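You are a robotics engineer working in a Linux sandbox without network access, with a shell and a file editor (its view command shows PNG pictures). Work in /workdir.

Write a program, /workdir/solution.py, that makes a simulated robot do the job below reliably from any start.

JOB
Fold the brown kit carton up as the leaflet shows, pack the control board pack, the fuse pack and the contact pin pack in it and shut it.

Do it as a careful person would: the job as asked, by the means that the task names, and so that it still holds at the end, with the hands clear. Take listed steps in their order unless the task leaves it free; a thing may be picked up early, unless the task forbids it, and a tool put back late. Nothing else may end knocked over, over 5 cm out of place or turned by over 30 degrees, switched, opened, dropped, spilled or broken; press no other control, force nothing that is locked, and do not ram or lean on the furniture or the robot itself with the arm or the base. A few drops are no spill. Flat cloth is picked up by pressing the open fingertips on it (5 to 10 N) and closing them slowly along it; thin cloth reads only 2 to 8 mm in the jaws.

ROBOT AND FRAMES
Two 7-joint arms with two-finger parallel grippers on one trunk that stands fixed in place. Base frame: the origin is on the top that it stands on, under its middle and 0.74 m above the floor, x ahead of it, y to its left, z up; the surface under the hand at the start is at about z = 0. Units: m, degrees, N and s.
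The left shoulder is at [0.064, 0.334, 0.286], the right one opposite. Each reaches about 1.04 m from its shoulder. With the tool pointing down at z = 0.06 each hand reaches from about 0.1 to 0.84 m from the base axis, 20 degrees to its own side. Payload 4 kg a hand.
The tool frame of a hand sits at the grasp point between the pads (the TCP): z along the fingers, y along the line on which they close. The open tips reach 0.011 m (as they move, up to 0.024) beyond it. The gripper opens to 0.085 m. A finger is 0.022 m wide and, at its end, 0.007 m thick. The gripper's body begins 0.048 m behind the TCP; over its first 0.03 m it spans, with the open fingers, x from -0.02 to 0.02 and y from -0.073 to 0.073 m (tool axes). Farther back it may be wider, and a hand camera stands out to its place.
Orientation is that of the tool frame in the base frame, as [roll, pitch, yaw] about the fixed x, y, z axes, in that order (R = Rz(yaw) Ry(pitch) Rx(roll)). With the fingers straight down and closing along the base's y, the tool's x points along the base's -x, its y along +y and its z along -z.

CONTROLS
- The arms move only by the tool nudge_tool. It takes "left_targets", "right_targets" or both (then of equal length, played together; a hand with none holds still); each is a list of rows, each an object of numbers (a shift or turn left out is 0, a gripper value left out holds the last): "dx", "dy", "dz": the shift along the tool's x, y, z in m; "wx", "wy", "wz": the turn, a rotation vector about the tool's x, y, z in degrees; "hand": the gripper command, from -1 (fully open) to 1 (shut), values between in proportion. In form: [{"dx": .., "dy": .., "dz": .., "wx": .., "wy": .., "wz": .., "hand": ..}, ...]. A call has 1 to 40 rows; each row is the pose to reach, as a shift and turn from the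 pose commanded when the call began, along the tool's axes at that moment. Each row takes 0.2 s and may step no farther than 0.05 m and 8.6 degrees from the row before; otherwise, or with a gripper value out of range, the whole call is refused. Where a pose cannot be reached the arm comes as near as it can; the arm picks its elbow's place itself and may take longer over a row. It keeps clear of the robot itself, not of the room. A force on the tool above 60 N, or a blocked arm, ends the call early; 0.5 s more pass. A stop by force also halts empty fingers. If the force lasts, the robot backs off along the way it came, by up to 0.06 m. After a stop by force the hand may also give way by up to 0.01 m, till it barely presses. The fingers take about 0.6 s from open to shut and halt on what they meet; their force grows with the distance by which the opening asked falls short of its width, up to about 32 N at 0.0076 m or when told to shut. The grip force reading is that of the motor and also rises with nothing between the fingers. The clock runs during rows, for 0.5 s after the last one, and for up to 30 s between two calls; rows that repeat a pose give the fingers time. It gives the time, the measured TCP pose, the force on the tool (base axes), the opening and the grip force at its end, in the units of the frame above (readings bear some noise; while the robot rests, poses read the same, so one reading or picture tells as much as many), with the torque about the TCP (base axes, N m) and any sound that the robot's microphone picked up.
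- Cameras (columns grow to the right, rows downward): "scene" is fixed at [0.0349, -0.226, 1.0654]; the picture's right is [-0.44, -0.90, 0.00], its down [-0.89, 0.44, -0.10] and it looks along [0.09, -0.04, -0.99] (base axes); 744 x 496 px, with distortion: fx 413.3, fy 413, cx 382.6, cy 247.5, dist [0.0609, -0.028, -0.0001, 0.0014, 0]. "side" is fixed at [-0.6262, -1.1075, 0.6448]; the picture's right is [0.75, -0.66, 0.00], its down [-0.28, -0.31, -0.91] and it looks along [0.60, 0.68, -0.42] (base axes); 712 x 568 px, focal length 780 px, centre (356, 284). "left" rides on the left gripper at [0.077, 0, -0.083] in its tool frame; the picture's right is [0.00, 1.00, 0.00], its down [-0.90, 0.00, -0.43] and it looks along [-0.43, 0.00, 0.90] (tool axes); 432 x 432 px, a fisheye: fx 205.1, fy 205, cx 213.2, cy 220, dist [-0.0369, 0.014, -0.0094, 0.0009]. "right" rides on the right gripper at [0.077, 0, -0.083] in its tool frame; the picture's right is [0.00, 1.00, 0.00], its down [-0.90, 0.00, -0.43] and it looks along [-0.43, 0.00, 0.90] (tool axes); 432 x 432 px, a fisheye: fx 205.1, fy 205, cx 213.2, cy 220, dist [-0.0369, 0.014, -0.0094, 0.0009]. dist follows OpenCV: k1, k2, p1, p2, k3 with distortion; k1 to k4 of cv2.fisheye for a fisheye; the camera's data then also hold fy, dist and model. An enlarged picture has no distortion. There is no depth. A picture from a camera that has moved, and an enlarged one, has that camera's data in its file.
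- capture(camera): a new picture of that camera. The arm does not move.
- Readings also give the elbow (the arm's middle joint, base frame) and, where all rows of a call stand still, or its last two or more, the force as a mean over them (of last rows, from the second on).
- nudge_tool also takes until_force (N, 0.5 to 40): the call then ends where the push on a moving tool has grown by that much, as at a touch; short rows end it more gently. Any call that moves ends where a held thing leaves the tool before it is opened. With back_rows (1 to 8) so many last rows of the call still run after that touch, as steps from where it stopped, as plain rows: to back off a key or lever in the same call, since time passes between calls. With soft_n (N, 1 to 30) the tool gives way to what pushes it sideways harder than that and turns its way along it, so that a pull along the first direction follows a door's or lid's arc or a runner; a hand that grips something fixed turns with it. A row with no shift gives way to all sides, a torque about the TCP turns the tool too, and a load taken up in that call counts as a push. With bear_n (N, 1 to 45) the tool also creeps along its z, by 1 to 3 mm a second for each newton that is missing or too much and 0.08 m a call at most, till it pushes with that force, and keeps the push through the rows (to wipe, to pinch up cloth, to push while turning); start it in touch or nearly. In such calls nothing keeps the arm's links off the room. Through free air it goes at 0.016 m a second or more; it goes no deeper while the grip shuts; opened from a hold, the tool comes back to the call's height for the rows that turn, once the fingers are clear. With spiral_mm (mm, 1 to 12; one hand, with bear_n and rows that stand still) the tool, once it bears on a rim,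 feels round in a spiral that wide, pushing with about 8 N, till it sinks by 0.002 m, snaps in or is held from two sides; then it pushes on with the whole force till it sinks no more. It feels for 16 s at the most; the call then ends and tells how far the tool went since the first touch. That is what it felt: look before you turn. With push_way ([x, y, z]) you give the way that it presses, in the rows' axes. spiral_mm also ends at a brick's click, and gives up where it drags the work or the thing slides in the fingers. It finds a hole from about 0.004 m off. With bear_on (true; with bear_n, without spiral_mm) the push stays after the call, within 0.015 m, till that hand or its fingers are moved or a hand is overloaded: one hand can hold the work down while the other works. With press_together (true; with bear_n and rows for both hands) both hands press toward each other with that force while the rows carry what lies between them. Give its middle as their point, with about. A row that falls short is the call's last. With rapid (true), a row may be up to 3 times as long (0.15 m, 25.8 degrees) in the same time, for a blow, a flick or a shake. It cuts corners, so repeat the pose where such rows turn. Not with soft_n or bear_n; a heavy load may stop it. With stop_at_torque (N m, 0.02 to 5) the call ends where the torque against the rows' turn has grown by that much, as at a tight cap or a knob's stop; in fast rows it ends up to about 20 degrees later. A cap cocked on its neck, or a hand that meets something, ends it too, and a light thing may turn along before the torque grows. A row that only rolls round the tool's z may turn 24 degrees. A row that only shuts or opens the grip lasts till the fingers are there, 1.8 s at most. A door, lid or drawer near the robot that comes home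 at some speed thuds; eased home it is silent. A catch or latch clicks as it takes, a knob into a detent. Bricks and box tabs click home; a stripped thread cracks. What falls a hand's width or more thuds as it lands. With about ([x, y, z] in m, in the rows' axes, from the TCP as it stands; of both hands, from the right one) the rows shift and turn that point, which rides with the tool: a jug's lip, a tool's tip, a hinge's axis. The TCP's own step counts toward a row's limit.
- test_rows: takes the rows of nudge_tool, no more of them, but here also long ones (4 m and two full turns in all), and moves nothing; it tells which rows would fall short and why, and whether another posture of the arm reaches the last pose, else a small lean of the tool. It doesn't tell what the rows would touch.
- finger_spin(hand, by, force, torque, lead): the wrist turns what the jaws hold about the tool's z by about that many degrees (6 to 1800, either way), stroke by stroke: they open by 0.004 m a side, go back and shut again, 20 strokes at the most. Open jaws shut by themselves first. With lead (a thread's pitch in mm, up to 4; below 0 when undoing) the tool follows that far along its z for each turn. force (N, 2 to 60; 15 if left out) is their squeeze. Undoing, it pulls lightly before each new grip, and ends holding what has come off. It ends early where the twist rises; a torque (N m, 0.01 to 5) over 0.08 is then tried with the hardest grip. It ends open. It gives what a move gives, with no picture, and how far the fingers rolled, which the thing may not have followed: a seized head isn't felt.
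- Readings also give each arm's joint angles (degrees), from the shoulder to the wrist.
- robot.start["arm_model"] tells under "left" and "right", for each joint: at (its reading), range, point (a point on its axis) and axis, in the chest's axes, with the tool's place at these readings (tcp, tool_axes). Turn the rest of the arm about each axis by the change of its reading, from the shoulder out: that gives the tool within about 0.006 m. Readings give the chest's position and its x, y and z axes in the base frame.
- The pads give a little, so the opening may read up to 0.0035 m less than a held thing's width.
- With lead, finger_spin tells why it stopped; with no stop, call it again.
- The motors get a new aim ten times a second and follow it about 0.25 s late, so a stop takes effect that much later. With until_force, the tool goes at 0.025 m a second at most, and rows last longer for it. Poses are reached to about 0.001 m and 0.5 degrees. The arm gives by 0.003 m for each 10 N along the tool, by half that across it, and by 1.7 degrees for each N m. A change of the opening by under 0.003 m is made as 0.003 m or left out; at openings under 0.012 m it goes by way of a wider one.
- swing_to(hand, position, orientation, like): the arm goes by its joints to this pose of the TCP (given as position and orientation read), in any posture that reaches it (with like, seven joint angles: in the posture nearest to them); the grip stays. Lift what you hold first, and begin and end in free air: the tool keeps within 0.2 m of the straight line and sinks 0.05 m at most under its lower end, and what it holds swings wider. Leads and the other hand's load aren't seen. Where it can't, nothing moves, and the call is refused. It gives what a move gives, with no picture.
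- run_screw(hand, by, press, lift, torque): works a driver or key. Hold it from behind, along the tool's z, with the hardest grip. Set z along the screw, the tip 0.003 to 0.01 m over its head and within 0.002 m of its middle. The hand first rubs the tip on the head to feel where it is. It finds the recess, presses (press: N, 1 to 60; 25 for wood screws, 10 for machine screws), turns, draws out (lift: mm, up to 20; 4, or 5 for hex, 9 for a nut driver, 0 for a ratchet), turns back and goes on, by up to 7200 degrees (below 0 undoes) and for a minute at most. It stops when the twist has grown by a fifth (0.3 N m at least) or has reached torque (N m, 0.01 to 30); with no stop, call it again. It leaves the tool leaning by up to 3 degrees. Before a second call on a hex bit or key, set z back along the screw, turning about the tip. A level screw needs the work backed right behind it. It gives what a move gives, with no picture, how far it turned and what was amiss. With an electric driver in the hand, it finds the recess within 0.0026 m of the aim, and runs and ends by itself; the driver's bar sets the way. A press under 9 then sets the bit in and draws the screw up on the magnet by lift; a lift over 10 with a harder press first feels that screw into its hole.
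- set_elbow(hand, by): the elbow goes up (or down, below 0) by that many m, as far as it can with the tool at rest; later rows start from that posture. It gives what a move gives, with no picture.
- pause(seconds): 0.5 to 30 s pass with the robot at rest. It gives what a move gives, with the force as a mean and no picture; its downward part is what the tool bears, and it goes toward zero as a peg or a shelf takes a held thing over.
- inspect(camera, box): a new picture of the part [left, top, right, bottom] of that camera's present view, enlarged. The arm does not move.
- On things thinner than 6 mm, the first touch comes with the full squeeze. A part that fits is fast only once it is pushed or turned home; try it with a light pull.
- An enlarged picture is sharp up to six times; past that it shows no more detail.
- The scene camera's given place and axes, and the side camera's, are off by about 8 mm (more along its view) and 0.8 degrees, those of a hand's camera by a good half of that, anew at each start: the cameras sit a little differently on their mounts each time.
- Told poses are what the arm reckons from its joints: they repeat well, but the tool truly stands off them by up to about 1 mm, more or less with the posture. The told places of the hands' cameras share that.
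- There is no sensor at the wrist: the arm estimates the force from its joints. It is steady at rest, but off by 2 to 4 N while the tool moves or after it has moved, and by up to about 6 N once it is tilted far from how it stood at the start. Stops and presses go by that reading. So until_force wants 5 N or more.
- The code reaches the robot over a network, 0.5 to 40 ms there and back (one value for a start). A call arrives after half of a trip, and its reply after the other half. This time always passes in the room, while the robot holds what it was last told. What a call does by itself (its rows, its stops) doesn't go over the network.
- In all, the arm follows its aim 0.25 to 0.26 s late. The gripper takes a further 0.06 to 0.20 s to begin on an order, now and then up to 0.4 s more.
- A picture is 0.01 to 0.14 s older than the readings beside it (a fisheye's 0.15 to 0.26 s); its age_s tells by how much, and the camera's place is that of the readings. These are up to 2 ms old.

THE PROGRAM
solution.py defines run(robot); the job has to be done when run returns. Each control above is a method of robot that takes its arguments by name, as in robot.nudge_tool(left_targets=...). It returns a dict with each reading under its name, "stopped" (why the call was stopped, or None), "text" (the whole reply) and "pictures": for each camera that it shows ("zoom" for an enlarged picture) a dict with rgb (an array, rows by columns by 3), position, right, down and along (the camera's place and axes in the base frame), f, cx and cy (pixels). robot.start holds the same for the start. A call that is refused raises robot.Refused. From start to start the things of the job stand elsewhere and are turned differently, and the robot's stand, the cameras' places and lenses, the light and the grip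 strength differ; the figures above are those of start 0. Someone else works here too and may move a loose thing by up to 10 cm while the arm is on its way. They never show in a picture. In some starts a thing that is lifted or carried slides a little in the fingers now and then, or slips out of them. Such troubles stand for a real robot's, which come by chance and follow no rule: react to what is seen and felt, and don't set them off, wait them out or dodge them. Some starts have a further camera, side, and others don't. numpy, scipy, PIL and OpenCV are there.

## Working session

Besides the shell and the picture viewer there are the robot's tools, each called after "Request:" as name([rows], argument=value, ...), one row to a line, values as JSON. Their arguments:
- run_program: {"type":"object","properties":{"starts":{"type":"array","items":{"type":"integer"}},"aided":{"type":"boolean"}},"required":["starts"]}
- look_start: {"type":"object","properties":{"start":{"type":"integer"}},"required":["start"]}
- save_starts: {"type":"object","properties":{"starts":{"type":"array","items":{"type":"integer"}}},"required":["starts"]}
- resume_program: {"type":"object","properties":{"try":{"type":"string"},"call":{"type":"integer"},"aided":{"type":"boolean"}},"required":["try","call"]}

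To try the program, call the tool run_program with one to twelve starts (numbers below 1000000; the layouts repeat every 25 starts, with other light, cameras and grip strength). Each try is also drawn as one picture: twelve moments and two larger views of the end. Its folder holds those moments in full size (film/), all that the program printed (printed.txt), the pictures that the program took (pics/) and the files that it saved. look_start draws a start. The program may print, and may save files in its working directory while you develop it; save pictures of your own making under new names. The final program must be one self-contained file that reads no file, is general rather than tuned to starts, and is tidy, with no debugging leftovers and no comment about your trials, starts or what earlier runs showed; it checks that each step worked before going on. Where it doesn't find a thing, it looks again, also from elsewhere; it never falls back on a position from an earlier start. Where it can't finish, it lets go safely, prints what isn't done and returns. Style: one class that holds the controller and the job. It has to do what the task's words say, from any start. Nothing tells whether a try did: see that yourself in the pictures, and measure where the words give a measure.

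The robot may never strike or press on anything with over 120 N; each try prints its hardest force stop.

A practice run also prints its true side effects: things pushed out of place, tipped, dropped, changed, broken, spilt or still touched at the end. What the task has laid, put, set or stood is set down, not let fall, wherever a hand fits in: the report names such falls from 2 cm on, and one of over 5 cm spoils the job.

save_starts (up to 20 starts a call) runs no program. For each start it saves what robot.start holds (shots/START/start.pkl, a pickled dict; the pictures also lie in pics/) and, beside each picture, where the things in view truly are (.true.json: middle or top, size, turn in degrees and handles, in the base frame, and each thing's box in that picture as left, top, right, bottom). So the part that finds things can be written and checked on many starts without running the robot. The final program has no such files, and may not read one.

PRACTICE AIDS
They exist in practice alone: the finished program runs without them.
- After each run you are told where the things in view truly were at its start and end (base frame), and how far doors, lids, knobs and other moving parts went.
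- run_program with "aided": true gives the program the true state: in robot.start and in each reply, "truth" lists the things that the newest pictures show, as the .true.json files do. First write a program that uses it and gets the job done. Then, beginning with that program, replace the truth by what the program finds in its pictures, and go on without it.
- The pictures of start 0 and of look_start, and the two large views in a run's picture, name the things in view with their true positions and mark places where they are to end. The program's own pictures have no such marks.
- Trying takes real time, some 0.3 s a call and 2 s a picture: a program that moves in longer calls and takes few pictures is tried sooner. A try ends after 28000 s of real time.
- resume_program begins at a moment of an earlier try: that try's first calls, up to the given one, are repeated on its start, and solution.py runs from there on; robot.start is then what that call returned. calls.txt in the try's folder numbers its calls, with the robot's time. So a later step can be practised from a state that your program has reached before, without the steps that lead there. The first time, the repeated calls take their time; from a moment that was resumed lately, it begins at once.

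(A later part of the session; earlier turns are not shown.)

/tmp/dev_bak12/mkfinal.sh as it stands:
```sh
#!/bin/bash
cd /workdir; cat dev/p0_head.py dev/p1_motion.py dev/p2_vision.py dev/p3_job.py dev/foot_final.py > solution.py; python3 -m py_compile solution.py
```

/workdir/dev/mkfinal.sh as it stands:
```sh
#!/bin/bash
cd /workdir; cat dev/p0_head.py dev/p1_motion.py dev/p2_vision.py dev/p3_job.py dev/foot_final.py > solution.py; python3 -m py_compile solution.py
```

```bash
cd /workdir/dev; sed -n 345,684p p3_job.py
```

```text
    # ------------------------------------------------------------------ the back wall and the lid

    def lid_works(self, _):
        """A hand pinches a wing and swings back wall and lid up in one piece, leaning away from the flap as it goes."""
        moves, out, path = [], self.lengthwise, np.linspace((self.angles["back"], self.angles["lid"]), (92, 5), 16)
        flaps = [apply(self.carton @ panel_pose("flap", {**self.angles, "back": back, "lid": lid}), SURFACES["flap"]) for back, lid in path]
        for side, hand, sign, first, last in product((1, -1), HANDS, (1, -1), (20, 0, -20), (-48, -60)):
            def holding(back, lid, width=0.0):
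                axes = tool_axes(sign * self.across, np.interp(back, (0, 95), (first, last)) * out)
                pose = self.carton @ panel_pose("lid", {"back": back, "lid": lid})
                return tip_at(apply(pose, (side * 0.086, 0.182, 0.026)) + 0.012 * axes[:, 2], axes, width)

            down, arc, free = holding(*path[0], 0.03), [holding(*pair) for pair in path], holding(84, 4, 0.02)
            if min(hand_gap([step], flap) for step, flap in zip(arc[::3], flaps[::3])) > 0.007:
                moves.append(move_of(hand, [
                    ([moved(down, 0.07 * UP), down], 0.025), (arc[:1], 0.01), (arc[1:], 0.015, 5), ([holding(84, 4)], 0.02),
                    ([free], 0.01), ([moved(free, -0.05 * free.pose[:3, 2])], 0.025)], 1.5 - (first + 48) / 50 - (last + 48) / 40))
        raised = self.carton_points(angles={**self.angles, "back": 94, "lid": 7}, without=[name for name in PANELS if name not in LID[1:]])
        on_floor = self.pins(*((u, v, 0) for u in (-0.05, 0, 0.05) for v in (-0.04, -0.015)))
        return [Work(moves, [pin for pin in on_floor if hand_gap(pin.steps[-1:], raised) > 0.008], LID),
                Work(moves, self.rim_pins((0, -0.045, 0.045)), LID, True)]

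    def shut_work(self, u):
        """One open finger carries the lid over, drawing it forward, which keeps the back wall up.
        Then the hand slides back till its other finger stands behind the back wall, and presses the lid home."""
        moves, out, now = [], self.lengthwise, (self.angles["back"], self.angles["lid"])

        def on_lid(back, lid, reach):
            pose = self.carton @ panel_pose("lid", {"back": back, "lid": lid})
            return apply(pose, PANELS["lid"].crease + (u, reach, -CARD / 2)), pose[:3, 2]

        for hand, sign, slant in product(HANDS, (1, -1), (0, 13, 24)):
            def leaning(degrees):
                return self.slanted(tool_axes(sign * out, degrees * out), slant)

            def pressing(lid, reach, lean, back=90):
                point, push = on_lid(back, lid, reach)
                return tip_at(point - open_tip(leaning(lean), -out, push), leaning(lean), WIDE)

            def caging(lid, lean, gap=0.0):
                step, along = pressing(lid, 0.08, lean), on_lid(90, lid, 1)[0] - on_lid(90, lid, 0)[0]
                rear = tip_of(step) + WIDE / 2 * sign * step.pose[:3, 1] - self.at(0, 0.0785 + gap)
                return moved(step, -along * (rear @ out) / (along @ out))

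            axes = leaning(19)
            if sum(now) < 75:
                over = [tip_at(on_lid(back, lid, 0.1446)[0] + below * axes[:, 2] + (WIDE / 2 + 0.0115) * sign * axes[:, 1], axes, WIDE)
                        for back, lid, below in np.linspace((now[0] - 10, now[1], 0.034), (84, 8, 0.026), 7)]
                over = [moved(step, max(0.0, 0.024 - tip_of(step)[2]) * UP) for step in over]
                over += [pressing(lid, 0.115, 19) for lid in (15, 25, 35, 43, 50)]
            else:
                back, lid = np.minimum(now, (85, 50))
                places = [*np.linspace((lid, 0.006, 19, back - 8), (lid, 0.012, 19, 90), 4), *np.linspace((lid, 0.03, 19, 90), (max(50, lid + 5), 0.115, 19, 90), 7)]
                over = [pressing(*place) for place in places]
            start = moved(over[0], 0.034 * out)
            moves.append(move_of(hand, [
                ([moved(start, 0.06 * UP), start], 0.025), (over, 0.012), ([pressing(lid, 0.115, 19) for lid in (58, 65)], 0.012),
                ([caging(65, 19, 0.009), caging(65, 31, 0.009), caging(64, 31)], 0.006),
                ([caging(68, 29), caging(73, 27), caging(78, 24)], 0.004), ([moved(caging(83, 22), -0.003 * out)], 0.003),
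                ([moved(step, -0.005 * out) for step in (caging(87, 19), caging(91.5, 17))], 0.004, 4),
                ([moved(caging(86, 17), height * UP) for height in (0, 0.08)], 0.008)], (slant / 20) ** 2 + 8 * abs(u)))
        return Work(moves, self.rim_pins((u,)), LID, True)

    def shut_works(self, _):
        return (self.shut_work(u) for u in (0.03, 0, 0.045))

    def tuck_steps(self, u, pinning, farther):
        """The pinning hand leaves the rim, folds the flap in with the edge of its fingertips, goes down with it
        and draws back. It goes a little farther than the flap, since both hands give."""
        lean = np.degrees(np.arctan2(pinning[:, 2] @ self.lengthwise, -pinning[2, 2]))
        axes = turn(np.cross(UP, self.lengthwise), lean - 13) @ pinning

        def on_flap(lid, flap, reach, beyond):
            pose = self.carton @ panel_pose("flap", {"back": 90, "lid": lid, "flap": flap})
            return self.corner_at(apply(pose, PANELS["flap"].crease + (u, reach, -CARD / 2)) + beyond * self.lengthwise, axes)

        arc = [on_flap(*place) for place in np.linspace((64, self.angles["flap"] - 8, 0.033, 0), (64, 102, 0.025, farther), 10)]
        down = [on_flap(lid, 102, reach, farther) for lid, reach in ((68, 0.024), (73, 0.023), (78, 0.021))]
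        return ([self.corner_at(self.at(u, -0.082, 0.058), pinning), self.corner_at(self.at(u, -0.108, 0.075), pinning)],
                [self.corner_at(self.at(u, -0.102, 0.118), axes), moved(arc[0], -0.008 * axes[:, 2])], arc, down,
                [moved(down[-1], -0.02 * self.lengthwise + 0.004 * UP), moved(down[-1], -0.05 * self.lengthwise + 0.05 * UP)])

    def shut(self, _, move):
        """Once the carton is free, the finger behind it pushes it on a little, and so is sure to hold the back wall up.
        If the lid resists, it is let up again and the flap is folded in farther."""
        hand, (approach, over, down, cage, lower, enter, press, away) = move.hand, move.tag
        other, (u, _, _) = self.pinning
        for strokes in ([approach, over], [down]):
            self.perform(hand, strokes)
            if self.lag(hand)[2] > 0.005:
                self.perform(hand, [(over.steps[:-4:-1], over.pace)])
                raise Stuck("a wing of the lid does not go in")
        self.perform(hand, [cage])
        self.pinning, pinning = None, self.aim[other].pose[:3, :3]
        self.play({other: self.tuck_steps(u, pinning, 0)[0]}, 0.015)
        for farther in (0.005, 0.008, 0.011):
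            self.carton = shifted(self.carton, *(-0.005 * self.lengthwise[:2]), 0)
            _, reach, fold, follow, back = self.tuck_steps(u, pinning, farther)
            self.perform(hand, [(cage.steps[-1:], 0.004)])
            if (self.play({other: reach}, 0.015) and self.play({other: fold}, 0.004)
                    and self.play({hand: [self.corrected(step) for step in lower.steps], other: follow}, 0.004)
                    and self.play({other: back}, 0.01) and self.lag(hand)[2] < 0.003):
                self.perform(hand, [enter])
                if self.lag(hand)[2] < 0.004:
                    return self.perform(hand, [press, away])
        raise Stuck("the flap does not go in behind the front wall")

    # ------------------------------------------------------------------ making room

    def drag_moves(self, goal):
        """The open fingertips bear on a flat panel and take the carton along to the goal.

        They can turn it only while it slides, so on a short way they rub it to and fro.
        They slip on it, and must not run into a folded ear, wing or flap by that.
        """
        rubs = int((0.012 * abs(turn_between(self.carton, goal)) - np.linalg.norm((goal - self.carton)[:2, 3])) / 0.036 + 0.8)
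        poses = poses_between(self.carton, goal, max(5, 2 * rubs + 1))
        if rubs > 0:
            poses = [shifted(pose, *(0.018 * np.sin(k * np.pi / 2) * pose[:2, 1]), 0) for k, pose in enumerate(poses)]
        spots, height = [(0, 0.03, self.across, 0.1), (0, -0.03, self.across, 0.2)], CARD
        if self.angles["back"] < 5:
            spots += [(0, 0.1, self.across, 0), (0, 0.2, self.lengthwise, 0.3)]
            spots += [(u, 0.02, self.lengthwise, 0.3) for u in (-0.04, 0.04)]
            spots += [(0, v, self.across, 0.3) for v in (0.17, 0.22) if self.angles["near wing"] < 5]
        elif self.angles["lid"] > 80:
            spots, height = [(0, 0.04, self.across, 0)], 0.0495
        elif self.packed:
            spots, height = [(0, -0.02, self.across, 0)], CARD + 0.019
        moves, card = [], self.carton_points()
        raised = card[card[:, 2] > height + 0.007]
        loose = [name for name in PANELS if name.split()[-1] in ("ear", "wing", "flap") and self.angles[name] > 30 and height == CARD]
        loose = self.carton_points(without=[name for name in PANELS if name not in loose])
        for (u, v, way, cost), sign, lean in product(spots, (1, -1), (0, -14, 14, -28, 28)):
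            axes = tool_axes(sign * way, lean * np.cross(way, UP))
            down = np.linalg.inv(self.carton) @ tip_at(self.at(u, v, height + FINGER_WIDTH / 2 * abs(axes[2, 0])), axes, WIDE).pose
            path = [Step(pose @ down, WIDE) for pose in poses]
            slipped = [moved(path[0], share * (goal - self.carton)[:3, 3]) for share in (0.1, 0.25)]
            if (self.inland[cells([apply(step.pose, (0, y, 0)) for step in path for y in (-0.046, 0.046)])].min() > 0.005
                    and hand_gap([moved(path[0], rise * UP) for rise in (0, 0.025, 0.05)], raised) > 0.006 and hand_gap(slipped, loose) > 0):
                moves += [Move(hand, [moved(path[0], 0.08 * UP), *path, moved(path[-1], 0.08 * UP)], cost + (lean / 25) ** 2, goal) for hand in HANDS]
        return moves

    def drag(self, goal):
        """One pull toward the goal, or as much of the way as a hand can follow. The open blank lags behind the fingers."""
        self.unpin()
        self.planned, parts = self.carton, [toward(self.carton, goal, share) for share in (1 if self.angles["lid"] > 80 else 1.15, 0.75, 0.4)]
        self.update_obstacles(without=(*PANELS, *self.packed))
        plan = next((plans[0] for part in parts if (plans := self.lone_plans(self.drag_moves(part), 0.005))), None)
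        self.update_obstacles()
        if not plan:
            raise Stuck("no hand can draw the carton to where there is room")
        self.make_way(plan)
        self.take_up(plan)
        self.track()
        if apart(self.carton, self.planned) > 0.012:
            return
        hand, (_, *path, _) = plan.move.hand, plan.move.steps
        self.play({hand: [moved(path[0], 0.008 * UP)]}, 0.025)
        sink = 0.003
        for _ in range(3):
            self.play({hand: [moved(path[0], -sink * UP)]}, 0.004)
            missing = 0.003 - self.lag(hand)[2]
            if abs(missing) < 0.0008:
                break
            sink += missing
        self.play({hand: [moved(step, -sink * UP) for step in path]}, 0.008)
        self.play({hand: [tip_at(tip_of(path[-1]) + height * UP, path[-1].pose[:3, :3], width)
                          for height, width in ((0.008, WIDE), (0.012, 0.055), (0.08, 0.055))]}, 0.015)
        self.carton = toward(self.carton, plan.move.tag, 0.8)
        self.track()

    def swept(self, after):
        """Points of the carton, in its own frame, at several moments of a fold that leaves these angles."""
        return np.concatenate([self.carton_points(np.eye(4), angles={
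            **self.angles, **{name: (1 - k) * self.angles[name] + k * angle for name, angle in after.items()}}) for k in (0, 0.4, 0.7, 1)])

    def mount_gap(self, points):
        """How far those of the points that are off the table keep from the robot's fixed parts."""
        points, mounts = points[(points[:, 2] > 0.02) & (points[:, 0] < 0.15)], self.mounts[self.mounts[:, 2] < 0.2]
        return (np.linalg.norm(points[:, None] - mounts[:, :3], axis=-1) - mounts[:, 3]).min(initial=1)

    def room(self, poses):
        """How far the carton keeps, at each of these poses, from the things that have to stay and from the robot."""
        shape, things = self.carton_points(np.eye(4)), distance_to(np.concatenate([apply(self.leaflet, LEAFLET_BASE), self.clutter]))
        return np.array([min(things[cells(points)].min(), self.mount_gap(points) + 0.01) for points in (apply(pose, shape) for pose in poses)])

    def first_stop(self, start, goal):
        """The goal if the carton can be slid straight to it, or else the corner of a way with two legs; None if it cannot get there."""
        sideways = (goal - start)[1, 3]
        stops = [goal, shifted(goal, 0, -sideways, 0), shifted(start, 0, sideways, 0)]
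        rooms = self.room([pose for stop in stops for leg in ((start, stop), (stop, goal)) for pose in poses_between(*leg, 9)]).reshape(3, -1)
        best = (np.minimum(rooms.min(1), 0.02) - (0, 0.003, 0.003)).argmax()
        return stops[best] if rooms[best].min() > min(0.007, rooms[0, 0] - 0.004) else None

    def stations(self, after):
        """The poses that leave room for a fold, and how unhandy each is. The less room there is, the closer they are set."""
        side, shape, swept = np.sign(self.lengthwise[1]), self.carton_points(np.eye(4))[::2], self.swept(after)
        mounts = self.mounts[self.mounts[:, 2] < 0.03]

        def cost(pose):
            into_mounts = (mounts[:, 3] - np.linalg.norm(apply(pose, shape)[:, None, :2] - mounts[:, :2], axis=-1)).max()
            return (30 * abs(pose[0, 3] - 0.24) + 8 * abs(side * pose[1, 3] + 0.075) + 4 * abs(pose[1, 0])
                    + 20 * max(0.0, into_mounts) + 5 * apart(pose, self.carton) - 0.5 * (pose is self.carton))

        for pitch, yaws in ((0.04, (0, -12, 12)), (0.01, (0, -12, 12, -22, 22))):
            grid = [frame(turn(UP, yaw) @ np.diag([1, side, 1]), (x, side * y, CARD / 2))
                    for x, y, yaw in product(np.arange(0.09, 0.29, 0.015), np.arange(-0.195, 0.17, pitch), yaws)]
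            poses = [pose for pose, room in zip(grid, self.room(grid))
                     if self.inland[cells(pose[:3, 3])] > 0.055 and room > 0.009 and self.mount_gap(apply(pose, swept)) > 0.008]
            if len(poses) > 55:
                break
        poses += [self.carton] * bool(self.mount_gap(apply(self.carton, swept)) > 0)
        return poses, np.array([cost(pose) for pose in poses])

    def station_for(self, fold):
        """The handiest pose in which the arms can make the fold, once the packs are out of the way."""
        here, pinning, found = self.carton, self.pinning, []
        poses, costs = self.stations(fold.after)
        places, order, self.pinning = np.reshape(poses, (-1, 4, 4))[:, :2, 3], costs.copy(), None
        for tried in range(min(90, len(poses))):
            k = order.argmin()
            self.carton, order[k] = poses[k], np.inf
            order += 1.5 * np.exp(-(((places - places[k]) / (0.02, 0.06)) ** 2).sum(1))
            cost = np.inf if self.first_stop(here, self.carton) is None else self.pair(fold, tuple(self.packs))[0]
            found += [(cost + 0.4 * costs[k], cost, k)] * bool(cost < np.inf)
            if found and min(found)[1] < FAIR + tried / 6:
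                break
        self.carton, self.pinning = here, pinning
        self.update_obstacles()
        if not found:
            raise Stuck("there is no place where both hands reach the carton")
        return poses[min(found)[2]]

    def slide_to(self, goal):
        """Sets the packs that are in the way aside, and slides the carton to the goal."""
        for _ in range(7):
            stop = self.first_stop(self.carton, goal)
            stop = goal if stop is None else stop
            swept = np.concatenate([self.carton_points(pose) for pose in poses_between(self.carton, stop, 8)])
            for name in list(self.packs):
                if cKDTree(swept[:, :2]).query(self.pack_points(name)[:, :2])[0].min() < 0.05:
                    self.set_aside(name, swept)
            if apart(self.carton, goal) < 0.008:
                return
            self.drag(stop)

    def make_room(self, fold):
        """Brings the carton to where the arms can make the fold, unless it lies there. Gives the two arms' plans."""
        cost, plan, pin = self.pair(fold)
        for limit in (FAIR + 1, FAIR + 8, np.inf)[bool(self.packed):]:
            if cost < limit:
                break
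            self.slide_to(self.station_for(fold))
            cost, plan, pin = self.pair(fold)
        if plan is None:
            raise Stuck("the two hands cannot both reach the carton")
        return plan, pin

    # ------------------------------------------------------------------ the leaflet

    def leaflet_moves(self, goal):
        """A hand pinches the top corner on its own side, with its wrist out to that side and off the wall, and slides the leaflet."""
        moves, down = [], unit(LEAFLET[1] - LEAFLET[2])
        for (hand, corner), sign, degrees in product(zip(HANDS, LEAFLET[2:]), (1, -1), (45, 65, 85)):
            inward = unit(corner * (0, -1, 0))
            closing = np.cross(down, inward)
            along = turn(closing, degrees) @ down
            axes = np.column_stack([np.cross(sign * closing, along), sign * closing, along])

            def at_corner(pose, depth, width):
                return Step(pose @ tip_at(corner + 0.014 * (down + inward) + depth * along, axes).pose, width)

            shift = apply(np.linalg.inv(self.leaflet) @ goal, corner) - corner
            moves.append(move_of(hand, [
                ([at_corner(self.leaflet, depth, 0.04) for depth in (-0.07, 0.016)], 0.01), ([at_corner(self.leaflet, 0.016, 0.0)], 0.01),
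                ([at_corner(pose, 0.016, 0.0) for pose in poses_between(self.leaflet, goal, 5)], 0.005),
                ([at_corner(goal, -0.07, 0.03)], 0.01)], 10 * (shift @ inward - np.linalg.norm(shift))))
        return moves

    def slide_leaflet(self, goal):
        """Slides the leaflet toward the goal, in several pulls if a hand cannot follow all the way."""
        self.unpin()
        for _ in range(4):
            self.update_obstacles(without=("leaflet",))
            plans = next(filter(None, (self.plans(self.leaflet_moves(toward(self.leaflet, goal, share))) for share in (1, 0.8, 0.6, 0.4))), None)
            self.update_obstacles()
            if not plans or apart(self.leaflet, goal, 0.21) < 0.024:
                break
            hand, (reach, pinch, slide, _) = plans[0].move.hand, plans[0].move.tag
            self.park(OTHER[hand], plans[0].balls)
            self.take_up(plans[0])
            last = self.leaflet
            if self.play({hand: reach.steps}, reach.pace) and self.play({hand: pinch.steps}, pinch.pace):
                self.play({hand: slide.steps}, slide.pace)
                self.leaflet = self.aim[hand].pose @ np.linalg.inv(pinch.steps[0].pose) @ last
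            self.grip(hand, 0.03)
            self.play({hand: [moved(self.aim[hand], -0.086 * self.aim[hand].pose[:3, 2])]}, 0.01)
            self.update_obstacles()
            self.track_leaflet(last)

    def set_leaflet_back(self):
        """Slides the leaflet back to the wall if it stands in the arms' working space, and along the wall if that is too near."""
        back, offset = self.wall
        middle = apply(self.leaflet, (LEAFLET_DEPTH / 2, 0, 0))
        goal = frame(np.column_stack([back, np.cross(UP, back), UP]), middle + (offset - 0.022 - LEAFLET_DEPTH - middle @ back) * back)
        if back[0] > 0 and apart(self.leaflet, goal) > 0.06:
            self.slide_leaflet(goal)
        if back[0] > 0 and goal[0, 3] < 0.385:
            things, ends = distance_to(np.concatenate([self.clutter, *map(self.pack_points, self.packs)])), []
            for way in (1, -1):
                end, edge = shifted(goal, *(-0.006 * back[:2]), 0), LEAFLET_BASE[way * LEAFLET_BASE[:, 1] > 0.2] + (0, 0.02 * way, 0)
                while way * end[1, 3] < 0.43 and np.minimum(things - 0.012, self.inland)[cells(apply(end, edge))].min() > 0:
                    end = end @ on_table(0, 0.01 * way, 0)
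                ends.append(end)
            self.slide_leaflet(max(ends, key=lambda end: abs(end[1, 3])))

    def set_carton_clear(self):
        """Draws the shut carton away from the robot's fixed parts, and out of the leaflet's way back."""
        swept = distance_to(np.concatenate([apply(pose, LEAFLET_BASE) for pose in poses_between(self.leaflet, self.leaflet_home, 20)]))

        def room(pose):
            points = self.carton_points(pose)
            return min(swept[cells(points)].min() + 0.012, self.mount_gap(points))

        if room(self.carton) < 0.014:
            self.slide_to(min(self.stations({})[0], default=self.carton,
                              key=lambda pose: apart(pose, self.carton) + 30 * max(0.0, 0.022 - room(pose))))

    def restore_leaflet(self):
        """Slides the leaflet back into its place, or as near to it as the carton allows."""
        if apart(self.leaflet, self.leaflet_home) > 0.015:
            carton = distance_to(self.carton_points())
            way = [pose for pose in poses_between(self.leaflet, self.leaflet_home, 20) if carton[cells(apply(pose, LEAFLET_BASE))].min() > 0.004]
            self.slide_leaflet(way[-1] if way else self.leaflet)
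        if apart(self.leaflet, self.leaflet_home) > 0.04:
            raise Stuck("the leaflet does not get back to its place")

    # ------------------------------------------------------------------ the packs
```

```bash
cd /workdir/dev; ./mkfinal.sh; cd ..; wc solution.py; python3 -m pyflakes solution.py 2>&1 | head; tail -5 solution.py; cp solution.py /tmp/sol_085.py
```

```text
  2063  14323 120544 solution.py
python3.13: No module named pyflakes
        self.attempt([("putting the leaflet back", self.restore_leaflet)])


def run(robot):
    CartonPacker(robot).run()
```

Request:
run_program(starts=[200,201,202,203,204,205,206,207,208,209,210,211])

```text
start 200: the program ran to its end; ended at 1492 s after 853 calls; force stops 0; side effects: none; picture: runs/085_start200/film.png
truly, at the start (base frame, m): brown kit carton middle [0.041, -0.162, 0.002], turned 162.0 degrees; control board pack middle [0.078, -0.583, 0.01], turned 160.0 degrees; brown kit carton inside top [0.041, -0.163, 0.003], turned 162.0 degrees; fuse pack middle [0.21, -0.623, 0.009], turned -76.0 degrees; contact pin pack middle [0.181, 0.045, 0.009], turned -155.0 degrees; leaflet middle [0.388, -0.327, 0.133], turned -109.0 degrees; tape dispenser middle [0.53, -0.73, 0.036], turned -80.0 degrees; brown kit carton left front ear middle [0.183, -0.099, 0.002], turned to -0.0 degrees (shut 90.0, open 0.0); clipboard middle [0.46, 0.23, 0.009], turned -87.0 degrees
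truly, at the end (base frame, m): brown kit carton middle [0.194, 0.163, 0.002], turned -178.0 degrees; control board pack middle [0.16, 0.177, 0.013], turned 92.0 degrees; brown kit carton inside top [0.194, 0.161, 0.003], turned -178.0 degrees; fuse pack middle [0.23, 0.123, 0.012], turned 3.0 degrees; contact pin pack middle [0.232, 0.186, 0.012], turned -87.0 degrees; brown kit carton wall top middle [0.19, 0.236, 0.05], turned to 88.8 degrees (shut 90.0, open 0.0); brown kit carton lid middle [0.194, 0.156, 0.048], turned to 93.7 degrees (shut 90.0, open 0.0); brown kit carton left front ear middle [0.253, 0.239, 0.026], turned to 89.6 degrees (shut 90.0, open 0.0); brown kit carton front wall middle [0.19, 0.239, 0.026], turned to 89.4 degrees (shut 90.0, open 0.0); brown kit carton inner wall middle [0.191, 0.232, 0.026], turned to 90.3 degrees (shut 90.0, open 0.0); brown kit carton back wall middle [0.197, 0.085, 0.026], turned to 87.6 degrees (shut 90.0, open 0.0); brown kit carton lid flap middle [0.191, 0.228, 0.027], turned to 86.0 degrees (shut 90.0, open 0.0); brown kit carton left lid wing middle [0.279, 0.162, 0.03], turned to 96.1 degrees (shut 90.0, open 0.0); brown kit carton left side middle [0.285, 0.167, 0.026], turned to 89.4 degrees (shut 90.0, open 0.0); brown kit carton right back ear middle [0.132, 0.086, 0.026], turned to 89.4 degrees (shut 90.0, open 0.0); brown kit carton right front ear middle [0.128, 0.233, 0.026], turned to 89.6 degrees (shut 90.0, open 0.0)
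truly, parts that move: brown kit carton left front ear turns from 90 (shut) to 0 (open) degrees: -0 at the start, -61.4 to 143.6 on the way, 89.6 at the end; brown kit carton inner wall turns from 90 (shut) to 0 (open) degrees: -0 at the start, -0 to 117.1 on the way, 90.3 at the end; brown kit carton wall top turns from 90 (shut) to 0 (open) degrees: -0 at the start, -0 to 89.8 on the way, 88.8 at the end; brown kit carton left side turns from 90 (shut) to 0 (open) degrees: 0 at the start, 0 to 155.5 on the way, 89.4 at the end; brown kit carton front wall turns from 90 (shut) to 0 (open) degrees: -0 at the start, -0.3 to 90.6 on the way, 89.4 at the end; brown kit carton back wall turns from 90 (shut) to 0 (open) degrees: -0 at the start, -4.1 to 90.5 on the way, 87.6 at the end; brown kit carton left back ear turns from 90 (shut) to 0 (open) degrees: 0 at the start, -61.3 to 144.8 on the way, 89.4 at the end; brown kit carton right side turns from 90 (shut) to 0 (open) degrees: 0 at the start, 0 to 154.1 on the way, 89.2 at the end

start 201: the program ran to its end; ended at 1073 s after 610 calls; force stops 0; side effects: none; picture: runs/085_start201/film.png
truly, at the start (base frame, m): brown kit carton middle [0.161, 0.152, 0.002], turned 4.0 degrees; control board pack middle [0.086, 0.583, 0.01], turned 41.0 degrees; brown kit carton inside top [0.16, 0.154, 0.003], turned 4.0 degrees; fuse pack middle [0.269, 0.558, 0.009], turned -89.0 degrees; contact pin pack middle [0.149, -0.259, 0.009], turned -54.0 degrees; brown kit carton right front ear middle [0.284, 0.059, 0.002], turned to -0.0 degrees (shut 90.0, open 0.0); brown kit carton right side middle [0.276, 0.161, 0.002], turned to 0.0 degrees (shut 90.0, open 0.0); brown kit carton inner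 wall middle [0.173, -0.003, 0.002], turned to 0.0 degrees (shut 90.0, open 0.0); brown kit carton wall top middle [0.171, 0.024, 0.002], turned to -0.0 degrees (shut 90.0, open 0.0); brown kit carton front wall middle [0.168, 0.051, 0.002], turned to -0.0 degrees (shut 90.0, open 0.0); brown kit carton right back ear middle [0.268, 0.261, 0.002], turned to 0.0 degrees (shut 90.0, open 0.0); brown kit carton right lid wing middle [0.25, 0.359, 0.002], turned to 0.0 degrees (shut 90.0, open 0.0); brown kit carton left front ear middle [0.053, 0.041, 0.002], turned to -0.0 degrees (shut 90.0, open 0.0); brown kit carton back wall middle [0.153, 0.252, 0.002], turned to -0.0 degrees (shut 90.0, open 0.0); brown kit carton lid flap middle [0.138, 0.438, 0.002], turned to 0.0 degrees (shut 90.0, open 0.0); brown kit carton left side middle [0.045, 0.143, 0.002], turned to 0.0 degrees (shut 90.0, open 0.0)
truly, at the end (base frame, m): brown kit carton middle [0.243, 0.152, 0.002], turned -1.0 degrees; control board pack middle [0.21, 0.136, 0.013], turned -92.0 degrees; brown kit carton inside top [0.243, 0.154, 0.003], turned -1.0 degrees; fuse pack middle [0.283, 0.196, 0.012], turned 179.0 degrees; contact pin pack middle [0.282, 0.128, 0.012], turned -92.0 degrees; brown kit carton wall top middle [0.242, 0.079, 0.05], turned to 88.1 degrees (shut 90.0, open 0.0); brown kit carton lid middle [0.244, 0.159, 0.047], turned to 94.1 degrees (shut 90.0, open 0.0); brown kit carton front wall middle [0.241, 0.076, 0.026], turned to 89.4 degrees (shut 90.0, open 0.0); brown kit carton right front ear middle [0.304, 0.078, 0.026], turned to 89.6 degrees (shut 90.0, open 0.0); brown kit carton inner wall middle [0.242, 0.083, 0.026], turned to 91.1 degrees (shut 90.0, open 0.0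); brown kit carton back wall middle [0.245, 0.23, 0.026], turned to 87.5 degrees (shut 90.0, open 0.0); brown kit carton lid flap middle [0.242, 0.087, 0.026], turned to 85.6 degrees (shut 90.0, open 0.0); brown kit carton right back ear middle [0.31, 0.224, 0.026], turned to 89.4 degrees (shut 90.0, open 0.0); brown kit carton right lid wing middle [0.331, 0.155, 0.029], turned to 89.6 degrees (shut 90.0, open 0.0); brown kit carton left back ear middle [0.181, 0.228, 0.026], turned to 89.4 degrees (shut 90.0, open 0.0); brown kit carton right side middle [0.335, 0.15, 0.026], turned to 89.5 degrees (shut 90.0, open 0.0)
truly, parts that move: brown kit carton right front ear turns from 90 (shut) to 0 (open) degrees: -0 at the start, -47.9 to 145.2 on the way, 89.6 at the end; brown kit carton right side turns from 90 (shut) to 0 (open) degrees: 0 at the start, 0 to 151.7 on the way, 89.5 at the end; brown kit carton inner wall turns from 90 (shut) to 0 (open) degrees: 0 at the start, 0 to 116.7 on the way, 91.1 at the end; brown kit carton wall top turns from 90 (shut) to 0 (open) degrees: -0 at the start, -0.2 to 88.9 on the way, 88.1 at the end; brown kit carton front wall turns from 90 (shut) to 0 (open) degrees: -0 at the start, -0.8 to 90.5 on the way, 89.4 at the end; brown kit carton right back ear turns from 90 (shut) to 0 (open) degrees: 0 at the start, -47.9 to 144.7 on the way, 89.4 at the end; brown kit carton right lid wing turns from 90 (shut) to 0 (open) degrees: 0 at the start, 0 to 163.6 on the way, 89.6 at the end; brown kit carton left front ear turns from 90 (shut) to 0 (open) degrees: -0 at the start, -57.4 to 148.2 on the way, 90.1 at the end

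start 202: the program ran to its end; ended at 1285 s after 765 calls; force stops 0; side effects: none; picture: runs/085_start202/film.png
truly, at the start (base frame, m): brown kit carton middle [0.137, -0.155, 0.002], turned 174.0 degrees; control board pack middle [0.081, -0.558, 0.01], turned 154.0 degrees; brown kit carton inside top [0.137, -0.157, 0.003], turned 174.0 degrees; fuse pack middle [0.184, -0.591, 0.009], turned 45.0 degrees; contact pin pack middle [0.139, 0.141, 0.009], turned -156.0 degrees; leaflet middle [0.431, -0.336, 0.133], turned -94.0 degrees; brown kit carton left front ear middle [0.262, -0.065, 0.002], turned to -0.0 degrees (shut 90.0, open 0.0); brown kit carton left side middle [0.252, -0.167, 0.002], turned to 0.0 degrees (shut 90.0, open 0.0); clipboard middle [0.46, 0.23, 0.009], turned -87.0 degrees; tape dispenser middle [0.53, -0.73, 0.036], turned -80.0 degrees
truly, at the end (base frame, m): brown kit carton middle [0.242, -0.154, 0.002], turned -180.0 degrees; control board pack middle [0.209, -0.144, 0.013], turned -90.0 degrees; brown kit carton inside top [0.242, -0.156, 0.003], turned -180.0 degrees; fuse pack middle [0.275, -0.2, 0.012], turned -180.0 degrees; contact pin pack middle [0.281, -0.135, 0.012], turned 91.0 degrees; leaflet middle [0.428, -0.334, 0.133], turned -92.0 degrees; brown kit carton left front ear middle [0.304, -0.081, 0.026], turned to 89.6 degrees (shut 90.0, open 0.0); brown kit carton left side middle [0.333, -0.154, 0.026], turned to 89.4 degrees (shut 90.0, open 0.0); brown kit carton left lid wing middle [0.328, -0.159, 0.029], turned to 91.0 degrees (shut 90.0, open 0.0); brown kit carton left back ear middle [0.307, -0.228, 0.026], turned to 89.4 degrees (shut 90.0, open 0.0); brown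 kit carton wall top middle [0.242, -0.081, 0.05], turned to 89.4 degrees (shut 90.0, open 0.0); brown kit carton back wall middle [0.242, -0.232, 0.026], turned to 87.5 degrees (shut 90.0, open 0.0); brown kit carton lid middle [0.242, -0.161, 0.048], turned to 93.8 degrees (shut 90.0, open 0.0); brown kit carton front wall middle [0.242, -0.078, 0.026], turned to 89.4 degrees (shut 90.0, open 0.0); brown kit carton inner wall middle [0.242, -0.085, 0.026], turned to 89.7 degrees (shut 90.0, open 0.0); brown kit carton lid flap middle [0.242, -0.089, 0.026], turned to 85.9 degrees (shut 90.0, open 0.0)
truly, parts that move: brown kit carton left front ear turns from 90 (shut) to 0 (open) degrees: -0 at the start, -45.7 to 143.7 on the way, 89.6 at the end; brown kit carton left side turns from 90 (shut) to 0 (open) degrees: 0 at the start, 0 to 151.2 on the way, 89.4 at the end; brown kit carton inner wall turns from 90 (shut) to 0 (open) degrees: 0 at the start, 0 to 115.8 on the way, 89.7 at the end; brown kit carton wall top turns from 90 (shut) to 0 (open) degrees: -0 at the start, -0 to 91.7 on the way, 89.4 at the end; brown kit carton front wall turns from 90 (shut) to 0 (open) degrees: -0 at the start, -2.3 to 90.5 on the way, 89.4 at the end; brown kit carton left back ear turns from 90 (shut) to 0 (open) degrees: 0 at the start, -45.7 to 146.3 on the way, 89.4 at the end; brown kit carton back wall turns from 90 (shut) to 0 (open) degrees: -0 at the start, -3.9 to 90.5 on the way, 87.5 at the end; brown kit carton left lid wing turns from 90 (shut) to 0 (open) degrees: 0 at the start, 0 to 162.3 on the way, 91 at the end

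start 203: the program ran to its end; ended at 1094 s after 618 calls; force stops 0; side effects: none; picture: runs/085_start203/film.png
truly, at the start (base frame, m): brown kit carton middle [0.081, 0.158, 0.002], turned -11.0 degrees; control board pack middle [0.25, 0.544, 0.01], turned 97.0 degrees; brown kit carton inside top [0.082, 0.159, 0.003], turned -11.0 degrees; fuse pack middle [0.115, 0.582, 0.009], turned 85.0 degrees; contact pin pack middle [0.217, -0.206, 0.009], turned 161.0 degrees; brown kit carton right side middle [0.195, 0.135, 0.002], turned to 0.0 degrees (shut 90.0, open 0.0); brown kit carton right front ear middle [0.175, 0.035, 0.002], turned to -0.0 degrees (shut 90.0, open 0.0); brown kit carton right back ear middle [0.214, 0.233, 0.002], turned to 0.0 degrees (shut 90.0, open 0.0)
truly, at the end (base frame, m): brown kit carton middle [0.242, 0.072, 0.002], turned -2.0 degrees; control board pack middle [0.208, 0.059, 0.013], turned 88.0 degrees; brown kit carton inside top [0.242, 0.074, 0.003], turned -2.0 degrees; fuse pack middle [0.278, 0.116, 0.012], turned -2.0 degrees; contact pin pack middle [0.279, 0.051, 0.012], turned -92.0 degrees; brown kit carton wall top middle [0.24, -0.001, 0.05], turned to 89.6 degrees (shut 90.0, open 0.0); brown kit carton lid middle [0.243, 0.079, 0.048], turned to 94.1 degrees (shut 90.0, open 0.0); brown kit carton right front ear middle [0.302, -0.003, 0.026], turned to 89.6 degrees (shut 90.0, open 0.0); brown kit carton front wall middle [0.24, -0.005, 0.026], turned to 89.4 degrees (shut 90.0, open 0.0); brown kit carton inner wall middle [0.24, 0.003, 0.026], turned to 89.6 degrees (shut 90.0, open 0.0); brown kit carton back wall middle [0.245, 0.15, 0.026], turned to 87.5 degrees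 (shut 90.0, open 0.0); brown kit carton lid flap middle [0.24, 0.007, 0.026], turned to 85.6 degrees (shut 90.0, open 0.0); brown kit carton right back ear middle [0.31, 0.143, 0.026], turned to 89.5 degrees (shut 90.0, open 0.0); brown kit carton right lid wing middle [0.33, 0.074, 0.029], turned to 89.1 degrees (shut 90.0, open 0.0); brown kit carton right side middle [0.334, 0.069, 0.026], turned to 89.5 degrees (shut 90.0, open 0.0); brown kit carton left back ear middle [0.18, 0.148, 0.026], turned to 89.4 degrees (shut 90.0, open 0.0)
truly, parts that move: brown kit carton right side turns from 90 (shut) to 0 (open) degrees: 0 at the start, 0 to 148.7 on the way, 89.5 at the end; brown kit carton right front ear turns from 90 (shut) to 0 (open) degrees: -0 at the start, -35.9 to 144.6 on the way, 89.6 at the end; brown kit carton right back ear turns from 90 (shut) to 0 (open) degrees: 0 at the start, -35.9 to 144.9 on the way, 89.5 at the end; brown kit carton right lid wing turns from 90 (shut) to 0 (open) degrees: 0 at the start, 0 to 160.2 on the way, 89.1 at the end; brown kit carton lid turns from 90 (shut) to 0 (open) degrees: 0 at the start, -0.3 to 94.1 on the way, 94.1 at the end; brown kit carton back wall turns from 90 (shut) to 0 (open) degrees: -0 at the start, -3.9 to 90.5 on the way, 87.5 at the end; brown kit carton lid flap turns from 90 (shut) to 0 (open) degrees: 0 at the start, 0 to 106.4 on the way, 85.6 at the end; brown kit carton front wall turns from 90 (shut) to 0 (open) degrees: -0 at the start, -0.9 to 90.6 on the way, 89.4 at the end

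start 204: the program ran to its end; ended at 1224 s after 734 calls; force stops 0; side effects: none; picture: runs/085_start204/film.png
truly, at the start (base frame, m): brown kit carton middle [0.196, 0.115, 0.002], turned -168.0 degrees; control board pack middle [0.173, -0.288, 0.01], turned 99.0 degrees; brown kit carton inside top [0.196, 0.114, 0.003], turned -168.0 degrees; fuse pack middle [0.02, -0.162, 0.009], turned -122.0 degrees; contact pin pack middle [0.188, 0.455, 0.009], turned 101.0 degrees; leaflet middle [0.468, 0.193, 0.133], turned -94.0 degrees; brown kit carton left lid wing middle [0.341, -0.057, 0.002], turned to 0.0 degrees (shut 90.0, open 0.0); brown kit carton left back ear middle [0.33, 0.042, 0.002], turned to 0.0 degrees (shut 90.0, open 0.0); brown kit carton lid middle [0.238, -0.076, 0.002], turned to 0.0 degrees (shut 90.0, open 0.0); brown kit carton back wall middle [0.218, 0.017, 0.002], turned to -0.0 degrees (shut 90.0, open 0.0); brown kit carton lid flap middle [0.257, -0.165, 0.002], turned to 0.0 degrees (shut 90.0, open 0.0); brown kit carton left side middle [0.309, 0.14, 0.002], turned to 0.0 degrees (shut 90.0, open 0.0); brown kit carton left front ear middle [0.287, 0.24, 0.002], turned to -0.0 degrees (shut 90.0, open 0.0); clipboard middle [0.46, 0.63, 0.009], turned -87.0 degrees; brown kit carton right lid wing middle [0.136, -0.102, 0.002], turned to 0.0 degrees (shut 90.0, open 0.0); brown kit carton right back ear middle [0.105, -0.007, 0.002], turned to 0.0 degrees (shut 90.0, open 0.0)
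truly, at the end (base frame, m): brown kit carton middle [0.242, -0.069, 0.002], turned -179.0 degrees; control board pack middle [0.209, -0.06, 0.013], turned 92.0 degrees; brown kit carton inside top [0.242, -0.071, 0.003], turned -179.0 degrees; fuse pack middle [0.278, -0.116, 0.012], turned -178.0 degrees; contact pin pack middle [0.28, -0.05, 0.012], turned -88.0 degrees; brown kit carton wall top middle [0.24, 0.004, 0.05], turned to 89.2 degrees (shut 90.0, open 0.0); brown kit carton lid middle [0.242, -0.076, 0.048], turned to 93.3 degrees (shut 90.0, open 0.0); brown kit carton left front ear middle [0.303, 0.006, 0.026], turned to 89.6 degrees (shut 90.0, open 0.0); brown kit carton front wall middle [0.24, 0.007, 0.026], turned to 89.4 degrees (shut 90.0, open 0.0); brown kit carton inner wall middle [0.24, 0.0, 0.026], turned to 90.0 degrees (shut 90.0, open 0.0); brown kit carton lid flap middle [0.241, -0.004, 0.027], turned to 86.5 degrees (shut 90.0, open 0.0); brown kit carton back wall middle [0.244, -0.147, 0.026], turned to 87.9 degrees (shut 90.0, open 0.0); brown kit carton left back ear middle [0.309, -0.141, 0.026], turned to 89.4 degrees (shut 90.0, open 0.0); brown kit carton left lid wing middle [0.329, -0.071, 0.03], turned to 89.5 degrees (shut 90.0, open 0.0); brown kit carton right back ear middle [0.179, -0.145, 0.026], turned to 89.4 degrees (shut 90.0, open 0.0); brown kit carton left side middle [0.334, -0.067, 0.026], turned to 89.4 degrees (shut 90.0, open 0.0)
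truly, parts that move: brown kit carton left lid wing turns from 90 (shut) to 0 (open) degrees: 0 at the start, 0 to 162 on the way, 89.5 at the end; brown kit carton left back ear turns from 90 (shut) to 0 (open) degrees: 0 at the start, -59.2 to 146.9 on the way, 89.4 at the end; brown kit carton lid turns from 90 (shut) to 0 (open) degrees: 0 at the start, -0.6 to 93.3 on the way, 93.3 at the end; brown kit carton back wall turns from 90 (shut) to 0 (open) degrees: -0 at the start, -5.9 to 90.5 on the way, 87.9 at the end; brown kit carton lid flap turns from 90 (shut) to 0 (open) degrees: 0 at the start, 0 to 107.4 on the way, 86.5 at the end; brown kit carton left side turns from 90 (shut) to 0 (open) degrees: 0 at the start, 0 to 154.9 on the way, 89.4 at the end; brown kit carton left front ear turns from 90 (shut) to 0 (open) degrees: -0 at the start, -59.2 to 145.6 on the way, 89.6 at the end; brown kit carton right lid wing turns from 90 (shut) to 0 (open) degrees: 0 at the start, 0 to 163 on the way, 96 at the end

start 205: the program ran to its end; ended at 1115 s after 646 calls; force stops 1, the hardest at 60 N; side effects: none; picture: runs/085_start205/film.png
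truly, at the start (base frame, m): brown kit carton middle [0.224, -0.134, 0.002], turned -3.0 degrees; control board pack middle [0.197, 0.263, 0.01], turned 39.0 degrees; brown kit carton inside top [0.224, -0.132, 0.003], turned -3.0 degrees; fuse pack middle [0.318, 0.268, 0.009], turned -61.0 degrees; contact pin pack middle [0.278, -0.442, 0.009], turned 5.0 degrees; brown kit carton right lid wing middle [0.34, 0.059, 0.002], turned to 0.0 degrees (shut 90.0, open 0.0); brown kit carton right front ear middle [0.333, -0.243, 0.002], turned to -0.0 degrees (shut 90.0, open 0.0); brown kit carton right back ear middle [0.344, -0.04, 0.002], turned to 0.0 degrees (shut 90.0, open 0.0); brown kit carton lid flap middle [0.239, 0.153, 0.002], turned to 0.0 degrees (shut 90.0, open 0.0); brown kit carton lid middle [0.234, 0.062, 0.002], turned to 0.0 degrees (shut 90.0, open 0.0); brown kit carton right side middle [0.339, -0.14, 0.002], turned to 0.0 degrees (shut 90.0, open 0.0); brown kit carton back wall middle [0.229, -0.034, 0.002], turned to -0.0 degrees (shut 90.0, open 0.0); brown kit carton wall top middle [0.217, -0.262, 0.002], turned to -0.0 degrees (shut 90.0, open 0.0); brown kit carton inner wall middle [0.215, -0.289, 0.002], turned to 0.0 degrees (shut 90.0, open 0.0); brown kit carton front wall middle [0.218, -0.235, 0.002], turned to -0.0 degrees (shut 90.0, open 0.0); brown kit carton left lid wing middle [0.129, 0.071, 0.002], turned to 0.0 degrees (shut 90.0, open 0.0)
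truly, at the end (base frame, m): brown kit carton middle [0.244, 0.155, 0.002], turned -2.0 degrees; control board pack middle [0.21, 0.143, 0.013], turned 89.0 degrees; brown kit carton inside top [0.244, 0.157, 0.003], turned -2.0 degrees; fuse pack middle [0.279, 0.199, 0.012], turned 0.0 degrees; contact pin pack middle [0.281, 0.134, 0.012], turned 89.0 degrees; brown kit carton wall top middle [0.242, 0.082, 0.05], turned to 85.2 degrees (shut 90.0, open 0.0); brown kit carton lid middle [0.244, 0.162, 0.048], turned to 94.0 degrees (shut 90.0, open 0.0); brown kit carton front wall middle [0.242, 0.079, 0.026], turned to 89.4 degrees (shut 90.0, open 0.0); brown kit carton right front ear middle [0.304, 0.08, 0.026], turned to 89.6 degrees (shut 90.0, open 0.0); brown kit carton inner wall middle [0.242, 0.086, 0.026], turned to 94.0 degrees (shut 90.0, open 0.0); brown kit carton back wall middle [0.246, 0.233, 0.026], turned to 87.5 degrees (shut 90.0, open 0.0); brown kit carton lid flap middle [0.242, 0.09, 0.026], turned to 85.7 degrees (shut 90.0, open 0.0); brown kit carton right back ear middle [0.31, 0.227, 0.026], turned to 89.4 degrees (shut 90.0, open 0.0); brown kit carton right lid wing middle [0.331, 0.158, 0.029], turned to 89.9 degrees (shut 90.0, open 0.0); brown kit carton right side middle [0.335, 0.153, 0.026], turned to 89.5 degrees (shut 90.0, open 0.0); brown kit carton left back ear middle [0.181, 0.231, 0.026], turned to 89.4 degrees (shut 90.0, open 0.0)
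truly, parts that move: brown kit carton right lid wing turns from 90 (shut) to 0 (open) degrees: 0 at the start, 0 to 160.6 on the way, 89.9 at the end; brown kit carton right front ear turns from 90 (shut) to 0 (open) degrees: -0 at the start, -55.5 to 146.8 on the way, 89.6 at the end; brown kit carton right back ear turns from 90 (shut) to 0 (open) degrees: 0 at the start, -55.5 to 145.2 on the way, 89.4 at the end; brown kit carton lid flap turns from 90 (shut) to 0 (open) degrees: 0 at the start, 0 to 106.7 on the way, 85.7 at the end; brown kit carton lid turns from 90 (shut) to 0 (open) degrees: 0 at the start, -0.6 to 94 on the way, 94 at the end; brown kit carton right side turns from 90 (shut) to 0 (open) degrees: 0 at the start, 0 to 153.8 on the way, 89.5 at the end; brown kit carton back wall turns from 90 (shut) to 0 (open) degrees: -0 at the start, -2.6 to 90.5 on the way, 87.5 at the end; brown kit carton wall top turns from 90 (shut) to 0 (open) degrees: -0 at the start, -0 to 85.8 on the way, 85.2 at the end

start 206: the program ran to its end; ended at 1260 s after 747 calls; force stops 0; side effects: none; picture: runs/085_start206/film.png
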